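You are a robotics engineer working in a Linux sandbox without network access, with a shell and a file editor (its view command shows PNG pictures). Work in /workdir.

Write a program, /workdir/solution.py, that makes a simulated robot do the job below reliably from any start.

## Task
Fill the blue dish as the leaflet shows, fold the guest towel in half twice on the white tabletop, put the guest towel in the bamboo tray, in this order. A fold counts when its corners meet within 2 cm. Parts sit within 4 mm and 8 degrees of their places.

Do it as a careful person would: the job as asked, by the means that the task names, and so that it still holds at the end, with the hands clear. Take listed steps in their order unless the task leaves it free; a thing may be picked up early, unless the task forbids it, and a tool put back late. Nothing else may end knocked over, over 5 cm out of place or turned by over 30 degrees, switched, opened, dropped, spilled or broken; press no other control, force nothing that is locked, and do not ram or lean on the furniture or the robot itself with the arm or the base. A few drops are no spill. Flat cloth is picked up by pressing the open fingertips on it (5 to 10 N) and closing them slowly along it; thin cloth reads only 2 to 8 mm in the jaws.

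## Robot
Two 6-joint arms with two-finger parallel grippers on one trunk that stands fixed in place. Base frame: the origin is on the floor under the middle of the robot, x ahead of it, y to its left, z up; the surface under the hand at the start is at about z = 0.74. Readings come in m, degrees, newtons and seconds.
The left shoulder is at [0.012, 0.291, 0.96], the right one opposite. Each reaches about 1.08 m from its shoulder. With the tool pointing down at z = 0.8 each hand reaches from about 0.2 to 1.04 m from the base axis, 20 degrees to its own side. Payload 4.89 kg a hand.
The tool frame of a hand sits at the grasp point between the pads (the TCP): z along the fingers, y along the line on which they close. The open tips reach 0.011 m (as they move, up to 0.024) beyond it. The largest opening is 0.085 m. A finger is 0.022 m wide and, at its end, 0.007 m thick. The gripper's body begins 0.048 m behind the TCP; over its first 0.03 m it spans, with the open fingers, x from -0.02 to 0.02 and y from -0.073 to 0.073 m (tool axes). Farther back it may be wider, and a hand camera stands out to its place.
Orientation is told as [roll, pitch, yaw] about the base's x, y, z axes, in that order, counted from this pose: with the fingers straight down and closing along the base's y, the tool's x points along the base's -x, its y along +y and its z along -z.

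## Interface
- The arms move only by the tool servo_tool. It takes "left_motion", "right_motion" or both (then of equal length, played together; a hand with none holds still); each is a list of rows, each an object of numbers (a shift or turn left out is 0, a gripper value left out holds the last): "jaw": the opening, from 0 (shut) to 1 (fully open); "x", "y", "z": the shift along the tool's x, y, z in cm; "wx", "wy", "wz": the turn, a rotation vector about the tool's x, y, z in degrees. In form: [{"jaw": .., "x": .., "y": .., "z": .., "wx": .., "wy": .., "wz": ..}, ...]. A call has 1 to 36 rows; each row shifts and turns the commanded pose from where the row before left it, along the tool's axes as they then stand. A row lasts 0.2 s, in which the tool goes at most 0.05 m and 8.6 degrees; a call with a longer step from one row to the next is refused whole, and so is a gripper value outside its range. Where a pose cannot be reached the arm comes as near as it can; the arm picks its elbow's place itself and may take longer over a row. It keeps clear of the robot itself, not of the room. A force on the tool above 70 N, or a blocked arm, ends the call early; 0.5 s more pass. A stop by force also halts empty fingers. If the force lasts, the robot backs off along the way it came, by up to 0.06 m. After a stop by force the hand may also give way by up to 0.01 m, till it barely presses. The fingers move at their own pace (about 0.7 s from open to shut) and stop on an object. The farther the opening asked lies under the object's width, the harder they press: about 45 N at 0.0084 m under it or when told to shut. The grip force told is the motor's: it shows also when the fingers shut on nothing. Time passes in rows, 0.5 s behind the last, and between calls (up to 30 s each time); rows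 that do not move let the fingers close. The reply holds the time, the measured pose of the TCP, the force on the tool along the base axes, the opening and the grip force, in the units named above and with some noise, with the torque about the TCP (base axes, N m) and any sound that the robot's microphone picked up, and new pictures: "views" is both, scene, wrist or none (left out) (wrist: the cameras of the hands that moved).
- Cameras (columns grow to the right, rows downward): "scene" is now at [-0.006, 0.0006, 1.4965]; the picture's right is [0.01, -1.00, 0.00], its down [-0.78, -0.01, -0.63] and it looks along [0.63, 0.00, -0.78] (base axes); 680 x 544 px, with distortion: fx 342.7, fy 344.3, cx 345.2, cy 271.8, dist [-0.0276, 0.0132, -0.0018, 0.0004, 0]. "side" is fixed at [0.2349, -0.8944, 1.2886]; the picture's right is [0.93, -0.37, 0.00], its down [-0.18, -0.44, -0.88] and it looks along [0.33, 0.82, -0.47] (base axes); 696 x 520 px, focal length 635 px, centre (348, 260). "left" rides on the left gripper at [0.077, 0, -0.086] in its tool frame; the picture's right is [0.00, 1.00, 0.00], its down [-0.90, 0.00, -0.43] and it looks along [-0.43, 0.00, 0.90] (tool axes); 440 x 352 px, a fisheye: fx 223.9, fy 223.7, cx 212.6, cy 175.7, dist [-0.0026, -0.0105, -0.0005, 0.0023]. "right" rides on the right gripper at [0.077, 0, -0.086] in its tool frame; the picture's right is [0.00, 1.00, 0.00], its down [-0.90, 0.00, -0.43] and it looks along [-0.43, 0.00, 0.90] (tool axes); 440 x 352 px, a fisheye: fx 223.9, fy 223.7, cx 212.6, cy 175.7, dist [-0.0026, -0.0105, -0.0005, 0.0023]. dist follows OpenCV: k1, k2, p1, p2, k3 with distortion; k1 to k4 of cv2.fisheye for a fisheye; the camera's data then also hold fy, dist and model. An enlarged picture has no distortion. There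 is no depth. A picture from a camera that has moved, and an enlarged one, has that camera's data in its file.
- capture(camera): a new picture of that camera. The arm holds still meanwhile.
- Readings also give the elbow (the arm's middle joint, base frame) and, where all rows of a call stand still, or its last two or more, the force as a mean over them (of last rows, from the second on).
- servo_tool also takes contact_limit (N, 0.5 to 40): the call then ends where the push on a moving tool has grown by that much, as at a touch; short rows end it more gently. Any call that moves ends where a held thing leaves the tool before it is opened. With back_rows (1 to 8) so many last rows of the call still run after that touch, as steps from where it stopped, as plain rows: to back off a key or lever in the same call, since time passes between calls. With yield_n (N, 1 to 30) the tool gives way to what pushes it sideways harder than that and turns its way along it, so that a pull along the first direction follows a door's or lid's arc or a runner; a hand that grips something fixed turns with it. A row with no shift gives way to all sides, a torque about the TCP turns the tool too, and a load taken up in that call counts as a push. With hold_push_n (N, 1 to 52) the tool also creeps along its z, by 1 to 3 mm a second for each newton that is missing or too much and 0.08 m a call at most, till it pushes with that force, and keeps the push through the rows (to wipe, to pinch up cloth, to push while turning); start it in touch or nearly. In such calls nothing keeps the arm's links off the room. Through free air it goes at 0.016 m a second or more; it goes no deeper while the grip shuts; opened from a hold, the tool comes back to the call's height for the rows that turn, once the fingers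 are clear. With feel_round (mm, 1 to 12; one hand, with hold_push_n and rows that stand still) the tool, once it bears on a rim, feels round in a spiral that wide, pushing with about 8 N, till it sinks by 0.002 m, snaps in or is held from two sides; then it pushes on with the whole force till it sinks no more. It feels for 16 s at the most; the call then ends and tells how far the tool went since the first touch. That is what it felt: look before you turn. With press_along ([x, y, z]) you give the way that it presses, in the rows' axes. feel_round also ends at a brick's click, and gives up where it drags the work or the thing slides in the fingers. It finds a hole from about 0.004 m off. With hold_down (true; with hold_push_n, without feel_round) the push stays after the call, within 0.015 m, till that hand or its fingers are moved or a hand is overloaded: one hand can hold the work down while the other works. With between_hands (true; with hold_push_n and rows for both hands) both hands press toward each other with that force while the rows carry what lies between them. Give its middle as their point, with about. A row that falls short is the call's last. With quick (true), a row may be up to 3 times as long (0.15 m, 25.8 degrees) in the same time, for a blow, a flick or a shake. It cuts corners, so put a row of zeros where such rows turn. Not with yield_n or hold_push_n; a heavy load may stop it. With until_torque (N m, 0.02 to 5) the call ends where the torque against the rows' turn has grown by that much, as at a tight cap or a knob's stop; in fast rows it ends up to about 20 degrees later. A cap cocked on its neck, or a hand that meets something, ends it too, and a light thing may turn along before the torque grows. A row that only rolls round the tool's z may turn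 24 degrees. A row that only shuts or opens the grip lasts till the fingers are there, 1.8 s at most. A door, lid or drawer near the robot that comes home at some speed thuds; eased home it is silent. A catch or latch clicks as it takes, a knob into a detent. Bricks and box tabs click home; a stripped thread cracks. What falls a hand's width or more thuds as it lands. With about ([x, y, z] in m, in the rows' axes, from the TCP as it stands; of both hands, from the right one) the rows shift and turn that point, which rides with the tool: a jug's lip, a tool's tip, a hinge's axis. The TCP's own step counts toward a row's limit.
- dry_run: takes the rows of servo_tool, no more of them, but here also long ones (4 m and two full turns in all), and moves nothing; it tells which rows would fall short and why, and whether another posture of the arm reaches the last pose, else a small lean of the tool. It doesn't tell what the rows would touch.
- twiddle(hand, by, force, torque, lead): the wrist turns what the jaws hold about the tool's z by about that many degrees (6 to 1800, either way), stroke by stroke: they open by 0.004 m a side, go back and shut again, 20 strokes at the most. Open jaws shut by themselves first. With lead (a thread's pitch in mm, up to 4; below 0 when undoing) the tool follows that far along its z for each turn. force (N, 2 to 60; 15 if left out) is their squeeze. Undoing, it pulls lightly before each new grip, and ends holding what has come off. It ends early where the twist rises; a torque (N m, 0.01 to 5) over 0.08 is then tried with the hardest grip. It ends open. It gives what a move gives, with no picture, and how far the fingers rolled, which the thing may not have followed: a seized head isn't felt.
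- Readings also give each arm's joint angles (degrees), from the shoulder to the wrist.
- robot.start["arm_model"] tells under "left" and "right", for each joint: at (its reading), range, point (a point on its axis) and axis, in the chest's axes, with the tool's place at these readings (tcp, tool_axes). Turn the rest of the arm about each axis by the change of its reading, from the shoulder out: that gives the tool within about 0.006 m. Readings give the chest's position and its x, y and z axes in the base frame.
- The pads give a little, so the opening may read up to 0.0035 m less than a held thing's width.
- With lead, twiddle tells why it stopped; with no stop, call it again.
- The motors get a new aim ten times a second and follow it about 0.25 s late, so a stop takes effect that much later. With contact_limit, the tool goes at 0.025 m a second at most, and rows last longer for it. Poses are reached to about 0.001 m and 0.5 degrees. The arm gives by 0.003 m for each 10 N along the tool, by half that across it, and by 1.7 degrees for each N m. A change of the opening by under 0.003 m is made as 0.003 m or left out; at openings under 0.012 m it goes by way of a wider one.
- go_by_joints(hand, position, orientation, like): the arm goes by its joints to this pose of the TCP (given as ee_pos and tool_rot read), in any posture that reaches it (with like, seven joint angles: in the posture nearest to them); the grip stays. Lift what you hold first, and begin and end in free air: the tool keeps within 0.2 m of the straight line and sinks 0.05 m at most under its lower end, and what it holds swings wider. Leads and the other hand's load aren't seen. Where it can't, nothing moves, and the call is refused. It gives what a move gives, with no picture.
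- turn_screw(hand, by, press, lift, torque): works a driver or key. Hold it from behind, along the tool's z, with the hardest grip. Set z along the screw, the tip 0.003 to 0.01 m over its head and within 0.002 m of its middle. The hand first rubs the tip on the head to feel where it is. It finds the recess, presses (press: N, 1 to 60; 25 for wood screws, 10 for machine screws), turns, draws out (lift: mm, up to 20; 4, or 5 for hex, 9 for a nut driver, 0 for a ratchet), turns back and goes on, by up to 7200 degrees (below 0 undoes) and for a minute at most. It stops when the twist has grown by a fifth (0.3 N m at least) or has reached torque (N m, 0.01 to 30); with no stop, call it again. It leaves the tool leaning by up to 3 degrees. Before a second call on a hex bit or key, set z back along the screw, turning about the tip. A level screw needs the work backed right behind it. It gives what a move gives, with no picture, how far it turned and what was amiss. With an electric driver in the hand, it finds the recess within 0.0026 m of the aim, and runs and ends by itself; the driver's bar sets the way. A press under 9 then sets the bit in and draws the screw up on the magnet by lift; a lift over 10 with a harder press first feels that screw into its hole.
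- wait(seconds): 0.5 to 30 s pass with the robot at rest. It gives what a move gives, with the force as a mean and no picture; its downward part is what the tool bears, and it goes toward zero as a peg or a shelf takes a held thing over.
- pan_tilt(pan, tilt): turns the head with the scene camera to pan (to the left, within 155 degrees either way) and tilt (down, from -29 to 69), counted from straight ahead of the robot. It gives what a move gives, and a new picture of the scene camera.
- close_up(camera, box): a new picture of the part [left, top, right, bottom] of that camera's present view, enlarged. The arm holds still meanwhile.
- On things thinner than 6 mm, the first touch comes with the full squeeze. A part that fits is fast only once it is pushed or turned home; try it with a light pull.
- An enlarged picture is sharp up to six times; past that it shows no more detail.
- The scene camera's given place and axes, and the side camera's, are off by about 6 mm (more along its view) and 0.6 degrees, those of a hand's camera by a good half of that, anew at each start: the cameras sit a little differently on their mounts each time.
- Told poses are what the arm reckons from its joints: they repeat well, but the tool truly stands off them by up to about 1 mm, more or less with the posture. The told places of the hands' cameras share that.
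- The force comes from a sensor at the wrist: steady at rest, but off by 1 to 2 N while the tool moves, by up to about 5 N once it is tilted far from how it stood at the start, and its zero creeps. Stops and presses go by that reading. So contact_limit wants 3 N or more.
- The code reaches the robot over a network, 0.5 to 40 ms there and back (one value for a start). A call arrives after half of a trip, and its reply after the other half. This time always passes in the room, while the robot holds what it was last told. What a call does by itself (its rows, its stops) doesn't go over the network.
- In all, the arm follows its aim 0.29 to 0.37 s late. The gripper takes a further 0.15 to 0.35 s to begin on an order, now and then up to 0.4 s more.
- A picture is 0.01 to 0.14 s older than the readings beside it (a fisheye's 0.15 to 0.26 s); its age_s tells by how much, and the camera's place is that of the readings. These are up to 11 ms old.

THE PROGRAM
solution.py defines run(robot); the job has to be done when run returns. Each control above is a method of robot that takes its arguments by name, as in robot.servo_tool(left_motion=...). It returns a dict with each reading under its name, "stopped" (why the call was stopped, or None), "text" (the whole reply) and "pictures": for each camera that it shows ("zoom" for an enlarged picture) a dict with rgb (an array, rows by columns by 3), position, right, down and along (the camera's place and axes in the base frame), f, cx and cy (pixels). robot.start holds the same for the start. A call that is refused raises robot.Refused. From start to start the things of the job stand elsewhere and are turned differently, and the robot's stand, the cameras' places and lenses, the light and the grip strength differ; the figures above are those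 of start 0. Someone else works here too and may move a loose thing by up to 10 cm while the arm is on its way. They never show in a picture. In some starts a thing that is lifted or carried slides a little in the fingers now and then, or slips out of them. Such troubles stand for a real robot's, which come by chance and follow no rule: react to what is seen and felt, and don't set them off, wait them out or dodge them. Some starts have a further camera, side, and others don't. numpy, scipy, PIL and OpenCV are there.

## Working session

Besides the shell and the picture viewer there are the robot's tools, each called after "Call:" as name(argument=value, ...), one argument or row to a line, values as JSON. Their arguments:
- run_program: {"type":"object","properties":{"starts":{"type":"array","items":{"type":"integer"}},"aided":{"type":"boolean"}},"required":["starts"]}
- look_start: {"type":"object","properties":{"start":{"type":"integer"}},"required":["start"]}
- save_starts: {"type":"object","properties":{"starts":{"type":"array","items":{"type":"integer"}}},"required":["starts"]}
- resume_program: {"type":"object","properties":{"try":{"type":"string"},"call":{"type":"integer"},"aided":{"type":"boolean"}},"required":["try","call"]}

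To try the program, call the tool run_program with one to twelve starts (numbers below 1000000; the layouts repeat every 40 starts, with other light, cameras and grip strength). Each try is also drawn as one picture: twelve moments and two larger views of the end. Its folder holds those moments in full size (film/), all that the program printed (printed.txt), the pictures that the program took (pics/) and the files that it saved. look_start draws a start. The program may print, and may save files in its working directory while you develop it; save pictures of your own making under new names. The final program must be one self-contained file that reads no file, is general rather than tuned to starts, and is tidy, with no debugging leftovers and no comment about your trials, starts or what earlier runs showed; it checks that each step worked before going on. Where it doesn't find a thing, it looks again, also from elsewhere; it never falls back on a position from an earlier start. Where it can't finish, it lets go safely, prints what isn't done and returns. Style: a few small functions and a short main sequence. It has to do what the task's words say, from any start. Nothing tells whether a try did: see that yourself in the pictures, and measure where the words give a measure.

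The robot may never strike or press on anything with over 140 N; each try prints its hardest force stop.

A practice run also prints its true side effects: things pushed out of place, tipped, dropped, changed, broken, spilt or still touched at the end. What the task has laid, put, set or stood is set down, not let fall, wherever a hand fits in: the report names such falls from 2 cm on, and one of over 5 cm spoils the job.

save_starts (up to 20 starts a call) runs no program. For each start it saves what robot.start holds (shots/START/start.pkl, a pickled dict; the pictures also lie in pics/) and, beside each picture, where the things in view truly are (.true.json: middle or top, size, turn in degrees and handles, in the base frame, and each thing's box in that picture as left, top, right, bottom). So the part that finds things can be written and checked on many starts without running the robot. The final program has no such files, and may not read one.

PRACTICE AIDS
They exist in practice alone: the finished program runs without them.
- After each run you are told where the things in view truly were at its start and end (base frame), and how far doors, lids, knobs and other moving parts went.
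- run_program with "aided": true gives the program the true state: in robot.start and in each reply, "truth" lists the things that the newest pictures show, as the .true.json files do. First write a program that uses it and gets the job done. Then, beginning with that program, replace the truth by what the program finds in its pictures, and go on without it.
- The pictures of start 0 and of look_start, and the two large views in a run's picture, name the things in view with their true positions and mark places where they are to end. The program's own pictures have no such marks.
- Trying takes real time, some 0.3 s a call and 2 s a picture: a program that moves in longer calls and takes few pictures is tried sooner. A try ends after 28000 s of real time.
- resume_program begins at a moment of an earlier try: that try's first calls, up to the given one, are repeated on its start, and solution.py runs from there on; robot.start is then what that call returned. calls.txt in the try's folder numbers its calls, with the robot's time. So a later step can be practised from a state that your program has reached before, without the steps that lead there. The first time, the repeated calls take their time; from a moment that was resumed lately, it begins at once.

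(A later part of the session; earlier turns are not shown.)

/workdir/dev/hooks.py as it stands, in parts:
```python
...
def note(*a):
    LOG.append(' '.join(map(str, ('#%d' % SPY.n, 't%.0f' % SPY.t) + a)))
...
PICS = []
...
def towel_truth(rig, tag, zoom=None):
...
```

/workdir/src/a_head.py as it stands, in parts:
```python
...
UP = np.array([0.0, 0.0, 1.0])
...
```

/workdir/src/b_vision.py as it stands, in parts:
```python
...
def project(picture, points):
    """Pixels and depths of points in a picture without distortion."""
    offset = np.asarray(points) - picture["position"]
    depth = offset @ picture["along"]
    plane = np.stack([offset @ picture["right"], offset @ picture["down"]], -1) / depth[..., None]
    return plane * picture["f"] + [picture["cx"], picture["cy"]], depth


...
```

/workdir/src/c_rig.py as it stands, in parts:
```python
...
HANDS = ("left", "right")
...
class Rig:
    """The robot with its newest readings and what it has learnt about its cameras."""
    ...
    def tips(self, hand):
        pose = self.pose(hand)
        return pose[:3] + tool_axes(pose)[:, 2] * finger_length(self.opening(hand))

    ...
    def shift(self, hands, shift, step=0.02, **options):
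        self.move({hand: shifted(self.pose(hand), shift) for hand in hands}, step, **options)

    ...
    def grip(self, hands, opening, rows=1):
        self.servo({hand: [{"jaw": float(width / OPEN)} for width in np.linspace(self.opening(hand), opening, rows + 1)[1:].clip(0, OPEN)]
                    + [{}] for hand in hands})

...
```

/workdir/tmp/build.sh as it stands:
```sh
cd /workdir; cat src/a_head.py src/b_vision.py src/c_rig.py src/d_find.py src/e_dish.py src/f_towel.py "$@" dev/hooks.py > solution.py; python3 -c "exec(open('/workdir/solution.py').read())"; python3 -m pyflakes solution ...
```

```bash
cd /workdir; cat src/f_towel.py dev/hooks.py dev/m_towel.py dev/m_dish.py; cat tmp/sp.py
```

```text
# ---------------------------------------------------------------- the towel

LAYER = 0.005
# The towel as it lies: its outline, its level axes, and its corners by (side, end), 1 standing for left and for far.
Cloth = namedtuple("Cloth", "outline left ahead corners")
SIDE = {"left": 1, "right": -1}


def towel_outline(rig, hand, centre, radius, height):
    picture = rig.look(hand, at(centre, 0), radius)
    found = outlines(picture, TOWEL)
    if not found:
        raise Failed("the towel is not where it was")
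    return on_level(picture, found[0], height) * [1, 1, 0]


def outermost(outline, outward):
    return outline[np.argmax(outline @ outward)]


def view_towel(rig, centre, height):
    """The towel as the left hand's camera sees it from high above."""
    for _ in range(3):
        rig.move({"left": aim("left", at(centre, 0.3), 0, OPEN)})
        outline = towel_outline(rig, "left", centre, 0.3, height)
        middle, _, yaw = cv2.minAreaRect(outline[:, :2].astype(np.float32))
        if distance(middle, centre) < 0.04:
            break
        centre = middle
    ahead = direction((yaw + 45) % 90 - 45)
    left = np.cross(UP, ahead)
    return Cloth(outline, left, ahead, {(i, j): outermost(outline, i * left + j * ahead) for i in (1, -1) for j in (1, -1)})


def middle_of(towel):
    return np.mean(list(towel.corners.values()), axis=0)


def corner_shift(rig, hand, towel, side, end, height):
    """How far a corner lies from where it was seen before."""
    corner = towel.corners[side, end]
    return outermost(towel_outline(rig, hand, corner, 0.05, height), side * towel.left + end * towel.ahead) - corner


def come_down(rig, spots, yaws, opening, height, lean=(0, 0)):
    """Bring the fingertips, so far apart, to just over the cloth."""
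    for clearance, step in ((0.07, 0.04), (0.003, 0.02)):
        rig.move({hand: aim(hand, at(spots[hand], height + clearance), yaws[hand], opening, lean) for hand in spots}, step)
        if clearance > 0.01:
            rig.grip(spots, opening)


def pinch(rig, hands, opening, least):
    """Press the open fingertips on the cloth and close them slowly along it."""
    rows = [{}] * 4 + [{"jaw": float(width / OPEN)} for width in np.linspace(opening, 0, 10)] + [{}] * 3
    rig.servo({hand: rows for hand in hands}, hold_push_n=7)
    if min(rig.opening(hand) for hand in hands) < least:
        raise Failed("the fingers have missed the towel")


def square_up(rig, towel, tray):
    """Draw the towel by its near corners to a place beside the tray where both hands reach all of it."""
    near_x = max(tray.x - 0.17, 0.47)
    spots = {hand: towel.corners[side, -1] + towel.ahead * 0.04 - side * towel.left * 0.03 for hand, side in SIDE.items()}
    goal_x = {hand: min(spots[hand][0], near_x + 0.04) for hand in HANDS}
    span = distance(spots["left"], spots["right"])
    left_y = tray.y - size(TRAY)[1] / 2 - 0.062
    goals = {"left": [goal_x["left"], left_y], "right": [goal_x["right"], left_y - np.sqrt(span ** 2 - (goal_x["left"] - goal_x["right"]) ** 2)]}
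    if max(distance(goals[hand], spots[hand]) for hand in HANDS) < 0.015:
        return False
    twist = heading(np.subtract(goals["left"], goals["right"])) - heading(spots["left"] - spots["right"])
    come_down(rig, spots, {hand: heading(-side * towel.left) for hand, side in SIDE.items()}, 0.04, LAYER)
    ways = {hand: np.array([*(goals[hand] - spots[hand][:2]), 0, twist, 0, 0]) for hand in HANDS}
    steps = [0] * 4 + list(np.linspace(0, 1, 20))
    rig.follow({hand: [rig.pose(hand) + ways[hand] * step for step in steps] for hand in HANDS}, hold_push_n=5)
    rig.rise(HANDS, 0.06)
    return True


def arch(rig, hand, start, end, height, angles, lean):
    """Poses along half an ellipse from start to end; past its top the wrist leans ahead of the fingers."""
    back = unit((start - end) * [1, 1, 0])
    poses = []
    for angle in angles:
        tips = start + (end - start) * (1 - np.cos(np.radians(angle))) / 2 + UP * height * np.sin(np.radians(angle))
        poses.append(aim(hand, tips, rig.pose(hand)[3], 0, back * lean * max(0, angle / 90 - 1)))
    return poses


def release(rig, hands, onward, opening):
    """Let the edge go and stroke it flat."""
    rig.grip(hands, opening)
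    rig.shift(hands, onward * 0.06, 0.008)
    rig.shift(hands, UP * 0.06)
    rig.move({hand: rig.pose(hand) * [1, 1, 1, 1, 0, 0] + [0, 0, 0.05, 0, 0, 0] for hand in hands})
    rig.grip(hands, OPEN)


def first_fold(rig, towel):
    """Lay the far edge on the near one, with a hand at each corner."""
    spots = {hand: towel.corners[side, 1] - towel.ahead * 0.015 - side * towel.left * 0.024 for hand, side in SIDE.items()}
    come_down(rig, spots, {hand: heading(-side * towel.left) for hand, side in SIDE.items()}, 0.04, LAYER)
    shifts = {hand: corner_shift(rig, hand, towel, side, 1, LAYER) for hand, side in SIDE.items()}
    note('far shifts', shifts)
    if max(np.linalg.norm(shift) for shift in shifts.values()) > 0.008:
        raise Failed("the towel has moved")
    pinch(rig, HANDS, 0.04, 0.0025)
    starts = {hand: at(rig.tips(hand), LAYER) for hand in HANDS}
    ends = {hand: at(spots[hand] - towel.ahead * ((spots[hand] - towel.corners[side, -1]) @ towel.ahead - 0.05), 0.02) for hand, side in SIDE.items()}
    rig.follow({hand: arch(rig, hand, starts[hand], ends[hand], 0.085, range(9, 91, 9), 45) for hand in HANDS})
    drags = {hand: corner_shift(rig, hand, towel, side, -1, LAYER) for hand, side in SIDE.items()}
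    note('drags', {h: (np.array([towel.left, towel.ahead]) @ d * 1000).round(1) for h, d in drags.items()})
    towel_truth(rig, 'mid1')
    rig.follow({hand: arch(rig, hand, starts[hand], ends[hand], 0.085, range(99, 181, 9), 45) for hand in HANDS})
    release(rig, HANDS, -towel.ahead, 0.021)


def edge_spot(towel, share):
    """The point on the towel's left edge that lies that share of the way from its near corner to the far one."""
    near, far = towel.corners[1, -1], towel.corners[1, 1]
    spot = near + (far - near) * share
    beside = towel.outline[np.abs((towel.outline - spot) @ towel.ahead) < 0.012]
    return spot + towel.left * ((beside - spot) @ towel.left).max()


def pinch_left_edge(rig, towel, share, layers, opening, lean):
    """Pinch all layers at the left edge: the outer finger goes down beside them, the inner one on top."""
    spot = edge_spot(towel, share) + towel.left * (0.005 - opening / 2)
    come_down(rig, {"left": spot}, {"left": heading(towel.ahead)}, opening, LAYER * (layers + 1) / 2 + 0.002, -towel.left * lean)
    shift = corner_shift(rig, "left", towel, 1, -1, LAYER)
    note('shift', shift)
    if np.linalg.norm(shift) > 0.012:
        raise Failed("the towel has moved")
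    pinch(rig, ["left"], opening, 0.0025)


def second_fold(rig, towel):
    """Lift the left end, which draws the strip away from the dish, and lay it on the right end."""
    pinch_left_edge(rig, towel, 0.45, 2, 0.045, 8)
    start, yaw = rig.tips("left"), rig.pose("left")[3]
    across = (start - towel.corners[1, -1]) @ towel.ahead
    rig.move({"left": aim("left", at(start + towel.left * 0.03, 0.2), yaw, 0)}, 0.012)
    towel_truth(rig, 'lifted', 2)
    rig.move({"left": aim("left", at(start - towel.left * 0.06, 0.14), yaw, 0)}, 0.012)
    top = rig.tips("left")
    outline = towel_outline(rig, "left", top - towel.left * 0.21, 0.11, LAYER)
    outline = outline[(outline - top) @ towel.left < -0.08]
    near, far = (outermost(outline, end * towel.ahead - towel.left) for end in (-1, 1))
    note('base', near, far, 'top', top)
    towel_truth(rig, 'mid2', 2)
    end = at(near + unit(far - near) * across + towel.left * 0.045, 0.03)
    start = 2 * top - end
    rig.follow({"left": arch(rig, "left", at(start, LAYER), end, top[2] - TABLE - 0.017, range(96, 181, 6), 45)})
    note('end', end, rig.tips('left'))
    release(rig, ["left"], -towel.left, 0.025)


def lay_in_tray(rig, towel, tray):
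    """Lift the towel by its last crease, turn it and lay it along the tray."""
    pinch_left_edge(rig, towel, 0.5, 4, 0.05, 18)
    towel_truth(rig, 'pinched', 2)
    start, yaw = rig.tips("left"), rig.pose("left")[3]
    rig.follow({"left": [aim("left", at(start - towel.left * 0.12 * (1 - np.cos(a)), 0.01 + 0.25 * np.sin(a)), yaw, 0, -towel.left * 18 * (1 - a / 1.571)) for a in np.linspace(0, 1.571, 21)[1:]]})
    towel_truth(rig, 'hanging', 2)
    along = direction(tray.yaw)
    rig.move({"left": aim("left", at(at(tray, 0) + along * 0.12, 0.26), tray.yaw + 90, 0)}, 0.015)
    towel_truth(rig, 'over', 2)
    path = [(0.11, 0.22, 0), (0.07, 0.18, 0), (0.0, 0.14, 15), (-0.06, 0.08, 30), (-0.095, 0.035, 35)]
    for k, (ahead, height, lean) in enumerate(path):
        rig.move({"left": aim("left", at(at(tray, 0) + along * ahead, height), tray.yaw + 90, 0, along * lean)}, 0.012)
        if k in (2, 4): towel_truth(rig, 'lay%d' % k, 2)
    rig.grip(["left"], 0.05, 3)
    rig.shift(["left"], -tool_axes(rig.pose("left"))[:, 2] * 0.08, 0.01)
    rig.move({"left": rig.pose("left") * [1, 1, 1, 1, 0, 0] + [0, 0, 0.05, 0, 0, 0]})
    rig.grip(["left"], OPEN)


import pickle, functools
np.set_printoptions(precision=3, suppress=True, linewidth=200)
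LOG = []
NAMES = {'dish': 'guest dish', 'drainer': 'slatted drainer', 'soap': 'guest soap', 'nailbrush': 'guest nailbrush', 'tray': 'bamboo tray', 'towel': 'guest towel'}
TRUTH = {}
class Spy:
    def __init__(s, robot):
        s._r = robot; s.start = robot.start; s.Refused = robot.Refused; s.n = 0; s.t = 0
        for t in robot.start.get('truth', []): TRUTH[t['name']] = t
    def __getattr__(s, name):
        f = getattr(s._r, name)
        def g(**k):
            r = f(**k); s.n += 1; s.t = r.get('time_s', s.t)
            for t in r.get('truth', []) or []: TRUTH[t['name']] = t
            if r.get('stopped'): note('  stop', r['stopped'][:90])
            return r
        return g
def note(*a):
    LOG.append(' '.join(map(str, ('#%d' % SPY.n, 't%.0f' % SPY.t) + a)))
def terr(name, p):
    t = TRUTH.get(NAMES[name])
    if not t: return '(%.4f %.4f %.1f l%.1f)' % (p.x, p.y, p.yaw, p.lift * 1000)
    c = t.get('centre', t.get('top'))
    return 'err(%.1f %.1f %.1f l%.1f)' % ((p.x - c[0]) * 1000, (p.y - c[1]) * 1000, half_turn(p.yaw - t['yaw']), p.lift * 1000 - (t['foot_top_z'][0] - TABLE) * 1000 if 'foot_top_z' in t else 0)
PICS = []
_sightings = sightings
def sightings(picture, thing, guess=None, free=()):
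    r = _sightings(picture, thing, guess, free)
    if guess is not None: note('  see', thing.name, *([terr(thing.name, r[0].pose), 'm%.2f' % r[0].match, 'l%.1f' % (r[0].pose.lift * 1000)] if r else ['none']))
    PICS.append(dict(n=SPY.n, pic=picture, thing=thing.name, guess=None if guess is None else tuple(guess), free=free, truth=dict(TRUTH)))
    return r
def wrap(name):
    f = globals()[name]
    def g(rig, *a, **k):
        note(name, 'begin')
        try: r = f(rig, *a, **k)
        except Failed as e: note(name, 'FAILED', e); raise
        note(name, 'end', 'R', rig.pose('right')[:3], 'w %.1f %.1f' % (rig.opening('left') * 1000, rig.opening('right') * 1000))
        return r
    globals()[name] = g
for _n in ['pick', 'set_down', 'pinch']:
    if _n in globals(): wrap(_n)
_outlines = outlines
def outlines(picture, thing):
    if thing is TOWEL: PICS.append(dict(n=SPY.n, pic=picture, thing='towel', guess=None, truth=dict(TRUTH)))
    return _outlines(picture, thing)
def towel_truth(rig, tag, zoom=None):
    t = TRUTH.get('guest towel')
    if zoom and t:
        c = np.array(t['own_corners']).mean(0) if zoom == 1 else np.array(t.get('centre'))
        lens = rig.robot.start['pictures'].get('side')
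        if lens:
            u, v = project(lens, np.array(t['centre']))[0]; h = 130
            r = rig.robot.close_up(camera='side', box=[int(max(0, u - h)), int(max(0, v - h * .75)), int(min(696, u + h)), int(min(520, v + h * .75))])
            PICS.append(dict(n=SPY.n, pic=dict(r['pictures']['zoom'], fingers=[]), thing=None, tag=tag, guess=None)); t = TRUTH.get('guest towel')
    if not t: return
    C = np.array(t['own_corners']) * 1000
    if np.linalg.norm(C[0] - C[1]) > 300:
        u = unit((C[0] - C[1]) * [1, 1, 0]); M = np.array([u, np.cross(u, UP), UP])
        note('TOWEL', tag, 'C0', C[0], 'C1', C[1], '3-0', (M @ (C[3] - C[0])).round(), '2-1', (M @ (C[2] - C[1])).round(), 'top', t['top_z'])
    else:
        u = unit((np.array(t['centre']) * 1000 - C.mean(0)) * [1, 1, 0]); k = np.argmax(np.abs(u)); u = np.eye(3)[k] * np.sign(u[k]); M = np.array([u, np.cross(u, UP), UP])
        note('TOWEL', tag, 'C1', C[1], *[(M @ (C[k] - C[1])).round() for k in (2, 3, 0)], 'spread %.1f' % max(distance(a, b) for a in C for b in C), '3d %.1f' % max(np.linalg.norm(a - b) for a in C for b in C), 'top', t['top_z'], t['lies_open'], t['centre'])
_fd = Rig.feel_down
def fd(self, hand, depth):
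    z = self.tips(hand)[2]; _fd(self, hand, depth)
    note('  felt %.1f of %.1f, tips %.1f' % ((z - self.tips(hand)[2]) * 1000, depth * 1000, (self.tips(hand)[2] - TABLE) * 1000), self.readings[hand + '_force'])
Rig.feel_down = fd
def run(robot):
    global SPY
    SPY = Spy(robot)
    try: main(SPY)
    finally:
        open('log.txt', 'w').write('\n'.join(LOG) + '\n'); pickle.dump(PICS, open('pics.pkl', 'wb'))
def main(robot):
    rig = Rig(robot)
    try:
        tray = survey(rig, TRAY)
        rough = tray
        tray = calibrate(rig, 'left', TRAY, tray, tray)
        calibrate(rig, 'right', DISH, survey(rig, DISH, tray), tray)
        rig.park(['right'])
        towel = view_towel(rig, (tray.x, tray.y - 0.385), LAYER); towel_truth(rig, 'start')
        note('corner errs', [((towel.corners[k] - c)[:2] * 1000).round(1) for k, c in zip([(1, -1), (-1, -1), (-1, 1), (1, 1)], TRUTH['guest towel']['own_corners'])])
        if square_up(rig, towel, tray):
            rig.grip(HANDS, OPEN); rig.park(['right'])
            towel = view_towel(rig, (tray.x, tray.y - 0.385), LAYER); towel_truth(rig, 'squared', 2)
        first_fold(rig, towel)
        rig.park(['right'])
        towel = view_towel(rig, middle_of(towel) - towel.ahead * 0.06, LAYER); towel_truth(rig, 'fold1', 2)
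        second_fold(rig, towel)
        towel = view_towel(rig, middle_of(towel) + towel.left * 0.05, 2 * LAYER); towel_truth(rig, 'fold2', 2)
        lay_in_tray(rig, towel, tray)
        towel = view_towel(rig, tray, 2 * LAYER); towel_truth(rig, 'tray', 2)
    except Failed as e:
        print('FAILED', e); note('FAILED', e); towel_truth(rig, 'failed', 2)
def main(robot):
    rig = Rig(robot)
    try:
        tray = survey(rig, TRAY)
        fill_dish(rig, tray)
    except Failed as e:
        print('FAILED', e); let_go(rig, 'right')
    rig.park()
    note(rig.mount_errors)
"""sp.py COLS run:n[,n..] ... : shows the pictures of calls with outlines"""
import pickle,sys,glob
sys.path.insert(0,'/workdir/tmp'); from mont import mont
for f in ['a_head','b_vision']: exec(open(f'/workdir/src/{f}.py').read())
TH={t.name:t for t in (DISH,DRAINER,SOAP,BRUSH,TRAY,TOWEL)}
ims=[];labels=[]
for a in sys.argv[2:]:
    run,ns=a.split(':'); P=pickle.load(open(f'/workdir/runs/{run}/pics.pkl','rb'))
    for n in ns.split(','):
        X=[x for x in P if str(x['n'])==n or x.get('tag')==n][:3 if n.isdigit() else 1]
        if not X: print('none',run,n); continue
        im=np.ascontiguousarray(X[0]['pic']['rgb'][...,::-1]).copy()
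        for x,c in zip(X,[(0,255,255),(0,0,255),(255,0,255)]):
            for o in (outlines(x['pic'],TH[x['thing']]) if x['thing'] else []): im[o[:,1],o[:,0]]=c
        im=cv2.resize(im,(440,int(440*im.shape[0]/im.shape[1])))
        cv2.putText(im,f'{run} #{n}',(5,18),0,0.55,(255,0,0),2); ims.append(im)
mont(ims,'/workdir/tmp/m0.png',int(sys.argv[1]))
```

```bash
cd /workdir; for s in 0 2 5 6 7 8; do echo == $s; grep -E 'TOWEL|drags|pinch end' runs/011_start$s/log.txt | cut -c1-200; done | head -110; python3 - <<'E'
import json,glob
f=sorted(glob.glob('/workdir/shots/0/pics/*scene*.true.json'))
print(f)
d=json.load(open(f[0]))
for t in (d if isinstance(d,list) else d.get('things',d)):
    if 'towel' in t['name'] or 'tray' in t['name']: print(t)
E
```

```text
== 0
#26 t48 TOWEL start C0 [470. 218. 743.] C1 [ 522. -200.  743.] 3-0 [-11. 276.   0.] 2-1 [-11. 276.   0.] top 0.746
#38 t75 TOWEL squared C0 [469. 239. 743.] C1 [ 468. -179.  743.] 3-0 [ -9. 276.   0.] 2-1 [-13. 276.   0.] top 0.746
#44 t94 pinch end R [ 0.73  -0.166  0.767] w 5.1 3.9
#47 t96 drags {'left': array([ 1.7, 14.6]), 'right': array([-2.6, 15.3])}
#47 t96 TOWEL mid1 C0 [487. 241. 743.] C1 [ 487. -181.  743.] 3-0 [-12. 142.  90.] 2-1 [ -7. 141.  90.] top 0.849
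#57 t117 TOWEL fold1 C0 [493. 240. 744.] C1 [ 480. -178.  743.] 3-0 [-12. -10.  13.] 2-1 [ -7. -17.   9.] top 0.76
#62 t129 pinch end R [ 0.418 -0.62   1.099] w 6.0 85.2
#64 t133 TOWEL lifted C0 [511. 275. 940.] C1 [484. -26. 743.] 3-0 [-51. -19.  32.] 2-1 [ -7. -15.   9.] top 0.972
#67 t136 TOWEL mid2 C1 [484. -26. 743.] [-16.   6.   9.] [   1. -163.  171.] [  28. -213.  138.] spread 223.4 3d 257.9 top 0.914 0.31 [0.546, 0.119, 0.782]
#76 t152 TOWEL fold2 C1 [484. -25. 743.] [ -6. -17.   0.] [-27. -12.   1.] [-24.  -5.  17.] spread 29.5 3d 29.8 top 0.774 0.29 [0.542, 0.058, 0.753]
#81 t164 pinch end R [ 0.418 -0.62   1.098] w 9.6 85.2
#82 t164 TOWEL pinched C1 [484. -13. 743.] [ -6. -17.   0.] [-27. -12.   1.] [-15.  -8.  19.] spread 29.5 3d 29.6 top 0.781 0.27 [0.541, 0.07, 0.754]
#84 t169 TOWEL hanging C1 [492.  50. 819.] [-17.  26.  -1.] [-16.  33. -12.] [-22.  50.  10.] spread 54.6 3d 55.5 top 1.024 0.08 [0.54, 0.02, 0.918]
#86 t175 TOWEL over C1 [667. 335. 826.] [-17.  28.  -3.] [-20.  34. -12.] [-25.  55.  10.] spread 60.4 3d 61.2 top 1.03 0.08 [0.7, 0.382, 0.923]
#90 t181 TOWEL lay2 C1 [629. 335. 747.] [-21.  13.   1.] [-25.  31.   1.] [-32.  20.  10.] spread 39.8 3d 39.8 top 0.907 0.15 [0.6, 0.385, 0.81]
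#93 t186 TOWEL lay4 C1 [630. 335. 748.] [-14. -19.   0.] [-32. -21.   0.] [-21. -28.  11.] spread 38.3 3d 38.3 top 0.799 0.26 [0.555, 0.384, 0.761]
#100 t196 TOWEL tray C1 [630. 335. 748.] [-14. -19.   0.] [-32. -21.   0.] [-21. -28.  11.] spread 38.3 3d 38.3 top 0.779 0.28 [0.553, 0.385, 0.758]
== 2
#24 t41 TOWEL start C0 [439. 281. 743.] C1 [ 477. -138.  743.] 3-0 [-11. 276.   0.] 2-1 [-11. 276.   0.] top 0.746
#30 t60 pinch end R [ 0.735 -0.1    0.767] w 6.0 4.4
#33 t62 drags {'left': array([ 1.3, 14.9]), 'right': array([-2.3, 14.6])}
#33 t62 TOWEL mid1 C0 [457. 283. 743.] C1 [ 494. -137.  743.] 3-0 [-10. 142.  88.] 2-1 [ -6. 142.  90.] top 0.848
#43 t82 TOWEL fold1 C0 [457. 283. 743.] C1 [ 494. -137.  743.] 3-0 [-11. -12.  12.] 2-1 [ -3. -20.   7.] top 0.761
#48 t94 pinch end R [ 0.421 -0.619  1.102] w 6.4 85.1
#50 t98 TOWEL lifted C0 [469. 316. 943.] C1 [481.  16. 743.] 3-0 [-59. -11.  30.] 2-1 [ -3. -20.   7.] top 0.973
#53 t101 TOWEL mid2 C1 [481.  16. 743.] [ -5. -20.   7.] [157. -21. 168.] [213.  -3. 141.] spread 218.7 3d 256.5 top 0.911 0.32 [0.523, 0.168, 0.781]
#62 t116 TOWEL fold2 C1 [481.  16. 743.] [ -4. -20.   0.] [-22. -15.   4.] [-17.  -9.  19.] spread 26.6 3d 27.0 top 0.774 0.29 [0.525, 0.11, 0.753]
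#67 t128 pinch end R [ 0.421 -0.619  1.102] w 12.0 85.1
#68 t128 TOWEL pinched C1 [480.  30. 743.] [ -4. -20.   0.] [-22. -16.   4.] [-12. -11.  20.] spread 27.2 3d 27.5 top 0.783 0.27 [0.523, 0.123, 0.753]
#70 t133 TOWEL hanging C1 [473.  95. 821.] [-14.  27.  -2.] [-13.  33.  -9.] [-14.  52.  10.] spread 53.9 3d 54.8 top 1.025 0.08 [0.527, 0.073, 0.918]
#72 t140 TOWEL over C1 [722. 380. 824.] [-18.  22.  -2.] [-18.  27.  -9.] [-24.  47.  12.] spread 52.8 3d 54.1 top 1.028 0.07 [0.749, 0.431, 0.921]
#76 t146 TOWEL lay2 C1 [673. 382. 747.] [-20.  19.   1.] [-20.  37.   1.] [-28.  39.  10.] spread 48.0 3d 49.0 top 0.908 0.15 [0.647, 0.434, 0.81]
#79 t150 TOWEL lay4 C1 [673. 383. 748.] [-19. -20.   0.] [-38. -19.   0.] [-27. -25.  12.] spread 42.5 3d 42.5 top 0.801 0.26 [0.603, 0.435, 0.761]
#86 t162 TOWEL tray C1 [673. 383. 748.] [-19. -20.   0.] [-38. -19.   0.] [-27. -25.  11.] spread 42.5 3d 42.5 top 0.782 0.28 [0.601, 0.436, 0.758]
== 5
#24 t44 TOWEL start C0 [627. 319. 743.] C1 [ 655. -101.  743.] 3-0 [-11. 276.   0.] 2-1 [-11. 276.   0.] top 0.746
#36 t73 TOWEL squared C0 [609. 339. 743.] C1 [610. -81. 743.] 3-0 [-12. 277.   0.] 2-1 [-13. 276.   0.] top 0.746
#42 t86 pinch end R [ 0.868 -0.066  0.767] w 4.3 4.3
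#45 t89 drags {'left': array([ 3. , 18.5]), 'right': array([-4.9, 17.2])}
#45 t89 TOWEL mid1 C0 [630. 341. 743.] C1 [627. -81. 743.] 3-0 [-12. 141.  88.] 2-1 [ -7. 139.  90.] top 0.849
#55 t110 TOWEL fold1 C0 [631. 341. 743.] C1 [621. -78. 743.] 3-0 [-11. -17.  10.] 2-1 [ -4. -18.  11.] top 0.762
#60 t125 pinch end R [ 0.419 -0.621  1.097] w 8.4 84.9
#62 t129 TOWEL lifted C0 [643. 374. 941.] C1 [624.  77. 743.] 3-0 [-59. -12.  29.] 2-1 [ -6. -18.  11.] top 0.97
#65 t132 TOWEL mid2 C1 [624.  77. 743.] [-18.   5.  11.] [  -4. -153.  168.] [  17. -207.  142.] spread 214.9 3d 251.7 top 0.911 0.32 [0.682, 0.222, 0.781]
#74 t148 TOWEL fold2 C1 [624.  77. 743.] [ -4. -19.   0.] [-20. -14.   5.] [-17.  -3.  20.] spread 24.4 3d 28.7 top 0.778 0.29 [0.679, 0.166, 0.753]
#79 t158 pinch end R [ 0.419 -0.621  1.097] w 12.7 84.9
#80 t158 TOWEL pinched C1 [624.  89. 743.] [ -4. -18.   1.] [-20. -14.   6.] [-12.  -5.  20.] spread 24.4 3d 25.1 top 0.78 0.27 [0.68, 0.177, 0.753]
#82 t163 TOWEL hanging C1 [627. 154. 817.] [-11.  15.  -5.] [-13.  19.  -9.] [-22.  31.  13.] spread 38.0 3d 40.2 top 1.023 0.08 [0.679, 0.129, 0.916]
#84 t170 TOWEL over C1 [873. 432. 821.] [-11.  15.  -5.] [-14.  20.  -9.] [-27.  33.  15.] spread 42.6 3d 45.2 top 1.027 0.07 [0.9, 0.483, 0.92]
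#88 t176 TOWEL lay2 C1 [835. 432. 747.] [-13.  11.   2.] [-17.  25.   2.] [-22.  21.  13.] spread 30.4 3d 33.1 top 0.907 0.15 [0.801, 0.488, 0.81]
#91 t180 TOWEL lay4 C1 [836. 433. 748.] [-13. -13.   2.] [-27. -15.   2.] [-14. -22.  16.] spread 30.9 3d 31.0 top 0.801 0.26 [0.756, 0.487, 0.761]
#98 t192 TOWEL tray C1 [836. 433. 748.] [-13. -13.   1.] [-27. -15.   2.] [-15. -22.  15.] spread 30.9 3d 31.0 top 0.781 0.27 [0.755, 0.488, 0.758]
== 6
#26 t50 TOWEL start C0 [661. 261. 743.] C1 [ 717. -157.  743.] 3-0 [-12. 276.   0.] 2-1 [-11. 276.   0.] top 0.746
#38 t77 TOWEL squared C0 [611. 291. 743.] C1 [ 607. -130.  743.] 3-0 [-11. 276.   0.] 2-1 [-11. 276.   0.] top 0.745
#44 t94 pinch end R [ 0.868 -0.116  0.767] w 6.1 6.4
#47 t97 drags {'left': array([ 2.1, 19.1]), 'right': array([ 0.2, 12.8])}
#47 t97 TOWEL mid1 C0 [631. 292. 743.] C1 [ 624. -130.  743.] 3-0 [-12. 139.  90.] 2-1 [ -9. 144.  89.] top 0.85
#57 t117 TOWEL fold1 C0 [631. 292. 743.] C1 [ 624. -130.  743.] 3-0 [-15. -20.  15.] 2-1 [ -6. -16.   8.] top 0.761
#62 t128 pinch end R [ 0.419 -0.62   1.099] w 7.7 84.8
#64 t132 TOWEL lifted C0 [645. 317. 940.] C1 [618.  26. 743.] 3-0 [-33. -28.  24.] 2-1 [ -7. -15.   8.] top 0.964
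#67 t135 TOWEL mid2 C1 [618.  26. 743.] [-16.   6.   8.] [  -2. -164.  165.] [  27. -203.  141.] spread 213.4 3d 251.4 top 0.909 0.32 [0.679, 0.172, 0.781]
#76 t150 TOWEL fold2 C1 [618.  26. 743.] [ -6. -16.   2.] [-18.  -9.   3.] [-17.  10.  19.] spread 28.2 3d 33.0 top 0.782 0.28 [0.677, 0.115, 0.753]
#81 t160 pinch end R [ 0.419 -0.62   1.099] w 11.5 84.8
#82 t160 TOWEL pinched C1 [618.  38. 743.] [ -6. -16.   2.] [-18.  -9.   4.] [-12.   8.  20.] spread 24.7 3d 30.6 top 0.782 0.25 [0.676, 0.126, 0.753]
#84 t165 TOWEL hanging C1 [618. 108. 817.] [-7. 20. -4.] [-2. 23. -8.] [-1. 41. 10.] spread 41.0 3d 42.2 top 1.022 0.07 [0.675, 0.077, 0.916]
#86 t172 TOWEL over C1 [858. 383. 825.] [-11.  23.  -5.] [ -4.  26. -11.] [-13.  49.  12.] spread 50.7 3d 52.1 top 1.031 0.07 [0.9, 0.435, 0.922]
#90 t178 TOWEL lay2 C1 [821. 377. 748.] [-7. 28.  0.] [-6. 52.  0.] [-12.  59.  19.] spread 60.2 3d 63.1 top 0.905 0.17 [0.807, 0.436, 0.81]
#93 t182 TOWEL lay4 C1 [818. 376. 748.] [-42.  -5.   0.] [-50.  -4.   3.] [-35.  -9.  14.] spread 50.2 3d 50.2 top 0.797 0.26 [0.759, 0.436, 0.762]
#100 t194 TOWEL tray C1 [818. 376. 748.] [-42.  -6.   0.] [-51.  -5.   3.] [-35. -10.  14.] spread 51.2 3d 51.3 top 0.786 0.27 [0.759, 0.437, 0.76]
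== 7
#24 t41 TOWEL start C0 [422. 141. 743.] C1 [ 509. -270.  743.] 3-0 [-10. 276.   0.] 2-1 [-11. 276.   0.] top 0.746
#36 t67 TOWEL squared C0 [426. 184. 743.] C1 [ 473. -234.  743.] 3-0 [-12. 275.   0.] 2-1 [-13. 275.   0.] top 0.746
#42 t79 pinch end R [ 0.727 -0.193  0.768] w 4.0 4.0
#45 t82 drags {'left': array([-0. , 15.4]), 'right': array([-2.3, 15.5])}
#45 t82 TOWEL mid1 C0 [445. 186. 743.] C1 [ 490. -233.  743.] 3-0 [-11. 143.  91.] 2-1 [ -8. 138.  90.] top 0.85
#55 t101 TOWEL fold1 C0 [452. 186. 744.] C1 [ 490. -233.  743.] 3-0 [-10. -11.  12.] 2-1 [ -5. -15.   9.] top 0.76
#60 t116 pinch end R [ 0.42  -0.621  1.099] w 7.7 85.1
#62 t121 TOWEL lifted C0 [464. 222. 942.] C1 [473. -76. 743.] 3-0 [-57. -15.  28.] 2-1 [ -6. -16.   9.] top 0.97
#65 t123 TOWEL mid2 C1 [473. -76. 743.] [ -6. -16.   9.] [154. -18. 168.] [211.   0. 141.] spread 217.6 3d 254.5 top 0.911 0.32 [0.518, 0.074, 0.781]
#74 t139 TOWEL fold2 C1 [473. -76. 743.] [ -5. -16.   2.] [-20. -14.   5.] [-18.  -6.  20.] spread 24.4 3d 27.6 top 0.773 0.28 [0.519, 0.017, 0.753]
#79 t150 pinch end R [ 0.42  -0.621  1.099] w 9.9 85.1
#80 t150 TOWEL pinched C1 [471. -61. 743.] [ -6. -16.   2.] [-21. -14.   5.] [-12. -10.  21.] spread 25.2 3d 26.2 top 0.784 0.26 [0.518, 0.029, 0.754]
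#82 t154 TOWEL hanging C1 [471.   5. 818.] [-11.  17.  -4.] [-14.  22.  -6.] [-23.  34.  11.] spread 41.0 3d 42.5 top 1.024 0.07 [0.521, -0.018, 0.918]
#84 t161 TOWEL over C1 [671. 283. 824.] [-12.  15.  -4.] [-13.  21.  -7.] [-23.  32.  11.] spread 39.4 3d 40.9 top 1.028 0.07 [0.698, 0.334, 0.923]
#88 t167 TOWEL lay2 C1 [633. 280. 747.] [-14.  15.   1.] [-15.  27.   3.] [-21.  26.  12.] spread 33.4 3d 35.5 top 0.907 0.15 [0.6, 0.335, 0.812]
#91 t171 TOWEL lay4 C1 [634. 280. 747.] [-15. -13.   1.] [-28. -12.   3.] [-16. -23.  16.] spread 30.5 3d 32.3 top 0.802 0.26 [0.556, 0.334, 0.762]
#98 t181 TOWEL tray C1 [634. 280. 747.] [-15. -13.   1.] [-28. -12.   3.] [-16. -23.  16.] spread 30.5 3d 32.3 top 0.782 0.28 [0.554, 0.335, 0.758]
== 8
#26 t45 TOWEL start C0 [571. 244. 743.] C1 [ 636. -172.  743.] 3-0 [-11. 276.   0.] 2-1 [-11. 276.   0.] top 0.746
#38 t72 TOWEL squared C0 [507. 288. 743.] C1 [ 509. -131.  743.] 3-0 [-10. 276.   0.] 2-1 [-13. 276.   0.] top 0.746
#44 t89 pinch end R [ 0.767 -0.115  0.768] w 6.5 5.9
#47 t92 drags {'left': array([ 1.3, 14.6]), 'right': array([-3.2, 16.5])}
#47 t92 TOWEL mid1 C0 [524. 289. 743.] C1 [ 526. -133.  743.] 3-0 [-12. 142.  88.] 2-1 [ -6. 139.  90.] top 0.849
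#57 t112 TOWEL fold1 C0 [536. 288. 743.] C1 [ 497. -124.  743.] 3-0 [-11. -14.  11.] 2-1 [ -9. -11.   7.] top 0.761
#62 t122 pinch end R [ 0.418 -0.62   1.1  ] w 7.1 85.3
#64 t126 TOWEL lifted C0 [543. 309. 943.] C1 [514.  25. 743.] 3-0 [-49.  -2.  28.] 2-1 [ -9. -12.   7.] top 0.971
#67 t129 TOWEL mid2 C1 [514.  25. 743.] [-13.   8.   7.] [   7. -153.  169.] [  19. -194.  143.] spread 204.5 3d 245.6 top 0.912 0.32 [0.581, 0.165, 0.781]
#76 t144 TOWEL fold2 C1 [514.  26. 743.] [ -7. -16.   4.] [-24.  -7.   6.] [-22.   4.  19.] spread 25.0 3d 29.3 top 0.779 0.28 [0.577, 0.109, 0.753]
#81 t154 pinch end R [ 0.418 -0.62   1.1  ] w 12.4 85.3
#82 t154 TOWEL pinched C1 [515.  38. 743.] [ -8. -16.   4.] [-24.  -7.   6.] [-17.   2.  20.] spread 25.0 3d 26.3 top 0.782 0.26 [0.578, 0.121, 0.754]
#84 t159 TOWEL hanging C1 [520.  94. 820.] [-14.  19.  -4.] [ -8.  22. -10.] [-12.  36.   9.] spread 37.9 3d 39.0 top 1.024 0.07 [0.576, 0.072, 0.917]
#86 t166 TOWEL over C1 [777. 376. 827.] [-11.  14.  -6.] [ -7.  17. -11.] [-17.  34.  12.] spread 38.0 3d 39.9 top 1.031 0.07 [0.799, 0.432, 0.924]
#90 t171 TOWEL lay2 C1 [733. 377. 747.] [-15.  18.   1.] [-9. 32.  1.] [-15.  28.  13.] spread 33.2 3d 34.3 top 0.906 0.15 [0.7, 0.436, 0.81]
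#93 t176 TOWEL lay4 C1 [733. 377. 748.] [-20. -14.   0.] [-33.  -6.   0.] [-21. -14.  16.] spread 33.5 3d 33.5 top 0.801 0.25 [0.657, 0.434, 0.762]
#100 t188 TOWEL tray C1 [733. 377. 748.] [-20. -14.   0.] [-33.  -6.   0.] [-21. -14.  16.] spread 33.5 3d 33.5 top 0.785 0.27 [0.656, 0.435, 0.758]
['/workdir/shots/0/pics/000_scene.true.json']
{'name': 'guest towel', 'centre': [0.637, 0.018, 0.743], 'corners': [[0.797, -0.177, 0.743], [0.745, 0.241, 0.743], [0.47, 0.218, 0.743], [0.522, -0.2, 0.743]], 'top_z': 0.746, 'own_corners': [[0.47, 0.218, 0.743], [0.522, -0.2, 0.743], [0.797, -0.177, 0.743], [0.745, 0.241, 0.743]], 'lies_open': 1.0, 'box': [263, 229, 424, 318]}
{'name': 'bamboo tray', 'top': [0.58, 0.385, 0.745], 'size': [0.218, 0.308], 'yaw': -90.0}
{'name': 'bamboo tray', 'centre': [0.58, 0.385, 0.751], 'size': [0.23, 0.32, 0.022], 'yaw': -90.0, 'tilt': 0, 'foot_top_z': [0.74, 0.762], 'box': [146, 239, 260, 335]}
```

View /workdir/start0/pics/000_side.png

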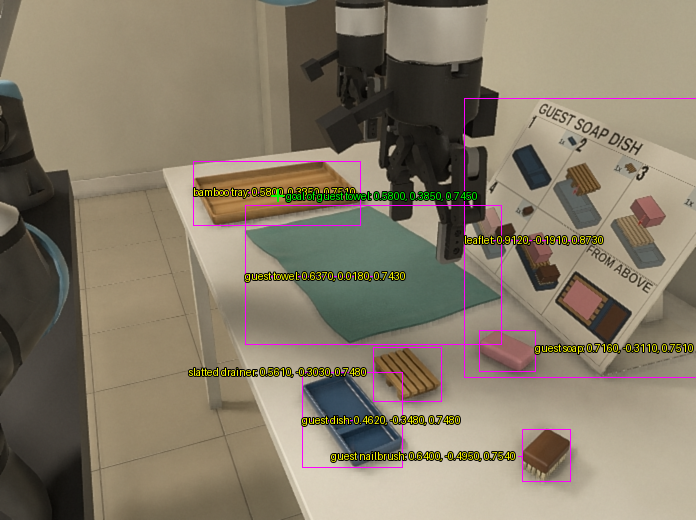

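```bash
cd /workdir; sed -n 44,52p runs/011_start0/calls.txt | cut -c1-160; cat > dev/e6.py <<'E'
def snap(rig, hand, tag):
    lens = rig.robot.start['pictures'].get('side') or SIDELENS
    u, v = project(lens, rig.tips(hand))[0]; h = 55
    r = rig.robot.close_up(camera='side', box=[int(u - h), int(v - h * .8), int(u + h), int(v + h * .6)])
    PICS.append(dict(n=SPY.n, pic=dict(r['pictures']['zoom'], fingers=[]), thing=None, tag=tag, guess=None))
    towel_truth(rig, tag); note(rig.readings['left_force'], rig.readings['right_force'])
def main(robot):
    global SIDELENS
    rig = Rig(robot)
    SIDELENS = robot.capture(camera='side')['pictures']['side']
    snap(rig, 'right', 'a')
    rig.grip(HANDS, 0.021); snap(rig, 'right', 'b')
    for k in range(6):
        rig.shift(HANDS, [-0.01, 0, 0], 0.008); snap(rig, 'right', 'c%d' % k)
    rig.shift(HANDS, UP * 0.06); snap(rig, 'left', 'd')
E
sh tmp/build.sh dev/e6.py
```

```text
44 93.5 s servo_tool
45 96.4 s servo_tool
46 96.4 s close_up
47 96.5 s close_up
48 99.4 s servo_tool
49 101.3 s servo_tool
50 103.8 s servo_tool
51 105.3 s servo_tool
52 107.4 s servo_tool
```

Call:
resume_program(
  try="011_start0",
  call=48,
  aided=true,
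)

```text
start 0: the program ran to its end; ended at 111 s after 18 calls; force stops 0; side effects: none; picture: runs/012_start0/film.png
truly, at the start (base frame, m): guest dish middle [0.462, -0.348, 0.748], turned -84.0 degrees; slatted drainer middle [0.561, -0.303, 0.748], turned 93.0 degrees; guest soap middle [0.716, -0.311, 0.751], turned -67.0 degrees; guest nailbrush middle [0.64, -0.495, 0.754], turned -67.0 degrees; guest towel middle [0.637, 0.018, 0.743], its own corners [[0.47, 0.218, 0.743], [0.522, -0.2, 0.743], [0.797, -0.177, 0.743], [0.745, 0.241, 0.743]], 100% lying open; white tabletop top [0.72, 0.0, 0.74], turned -90.0 degrees; bamboo tray top [0.58, 0.385, 0.745], turned -90.0 degrees; leaflet middle [0.912, -0.191, 0.873], turned -92.0 degrees; bamboo tray middle [0.58, 0.385, 0.751], turned -90.0 degrees
truly, at the end (base frame, m): guest dish middle [0.462, -0.348, 0.748], turned -84.0 degrees; slatted drainer middle [0.561, -0.303, 0.748], turned 93.0 degrees; guest soap middle [0.716, -0.311, 0.751], turned -67.0 degrees; guest nailbrush middle [0.64, -0.495, 0.754], turned -67.0 degrees; guest towel middle [0.543, 0.021, 0.747], its own corners [[0.493, 0.24, 0.744], [0.481, -0.178, 0.743], [0.464, -0.183, 0.75], [0.486, 0.227, 0.762]], 54% lying open; white tabletop top [0.72, 0.0, 0.74], turned -90.0 degrees; bamboo tray top [0.58, 0.385, 0.745], turned -90.0 degrees; bamboo tray middle [0.58, 0.385, 0.751], turned -90.0 degrees
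```

```bash
cd /workdir; cut -c1-170 runs/012_start0/log.txt; python3 tmp/sp.py 3 012_start0:a,b,c0,c1,c2,c3,c4,c5,d
```

```text
#2 t0 TOWEL a C0 [494. 241. 743.] C1 [ 481. -177.  743.] 3-0 [-11.  32.  16.] 2-1 [-8. 44. 17.] top 0.775
#2 t0 [2.6, -0.3, 1.5] [0.2, 2.0, 1.0]
#4 t101 TOWEL b C0 [493. 240. 743.] C1 [ 479. -176.  743.] 3-0 [-13.  37.  22.] 2-1 [-9. 53. 22.] top 0.775
#4 t101 [2.7, 0.4, 1.4] [0.0, 1.3, 1.0]
#6 t103 TOWEL c0 C0 [493. 240. 744.] C1 [ 479. -176.  743.] 3-0 [-12.  28.  21.] 2-1 [-10.  42.  21.] top 0.775
#6 t103 [3.8, 0.5, 1.4] [0.6, 1.4, 0.6]
#8 t104 TOWEL c1 C0 [493. 240. 744.] C1 [ 480. -178.  743.] 3-0 [-19.  19.  20.] 2-1 [-3. 27. 23.] top 0.771
#8 t104 [3.0, 1.0, 1.4] [0.5, 1.2, 0.1]
#10 t105 TOWEL c2 C0 [493. 240. 744.] C1 [ 480. -178.  743.] 3-0 [-21.  10.  21.] 2-1 [-4. 17. 24.] top 0.77
#10 t105 [2.6, -0.4, 1.5] [0.2, 1.4, -0.1]
#12 t107 TOWEL c3 C0 [493. 240. 744.] C1 [ 481. -178.  743.] 3-0 [-13.  -7.  18.] 2-1 [-6. -8. 20.] top 0.764
#12 t107 [3.1, -0.4, 1.0] [0.5, 1.0, -0.1]
#14 t108 TOWEL c4 C0 [493. 240. 744.] C1 [ 481. -178.  743.] 3-0 [-13.  -7.  18.] 2-1 [ -5. -15.  13.] top 0.762
#14 t108 [2.7, -0.3, 1.2] [0.0, 1.5, 0.2]
#16 t109 TOWEL c5 C0 [493. 240. 744.] C1 [ 481. -178.  743.] 3-0 [-13.  -7.  18.] 2-1 [ -5. -17.   7.] top 0.762
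#16 t109 [3.0, 1.2, 0.8] [0.5, 1.3, 0.2]
#18 t111 TOWEL d C0 [493. 240. 744.] C1 [ 481. -178.  743.] 3-0 [-13.  -7.  18.] 2-1 [ -5. -17.   7.] top 0.762
#18 t111 [2.6, -0.7, 1.8] [-0.2, 1.5, -0.1]
```

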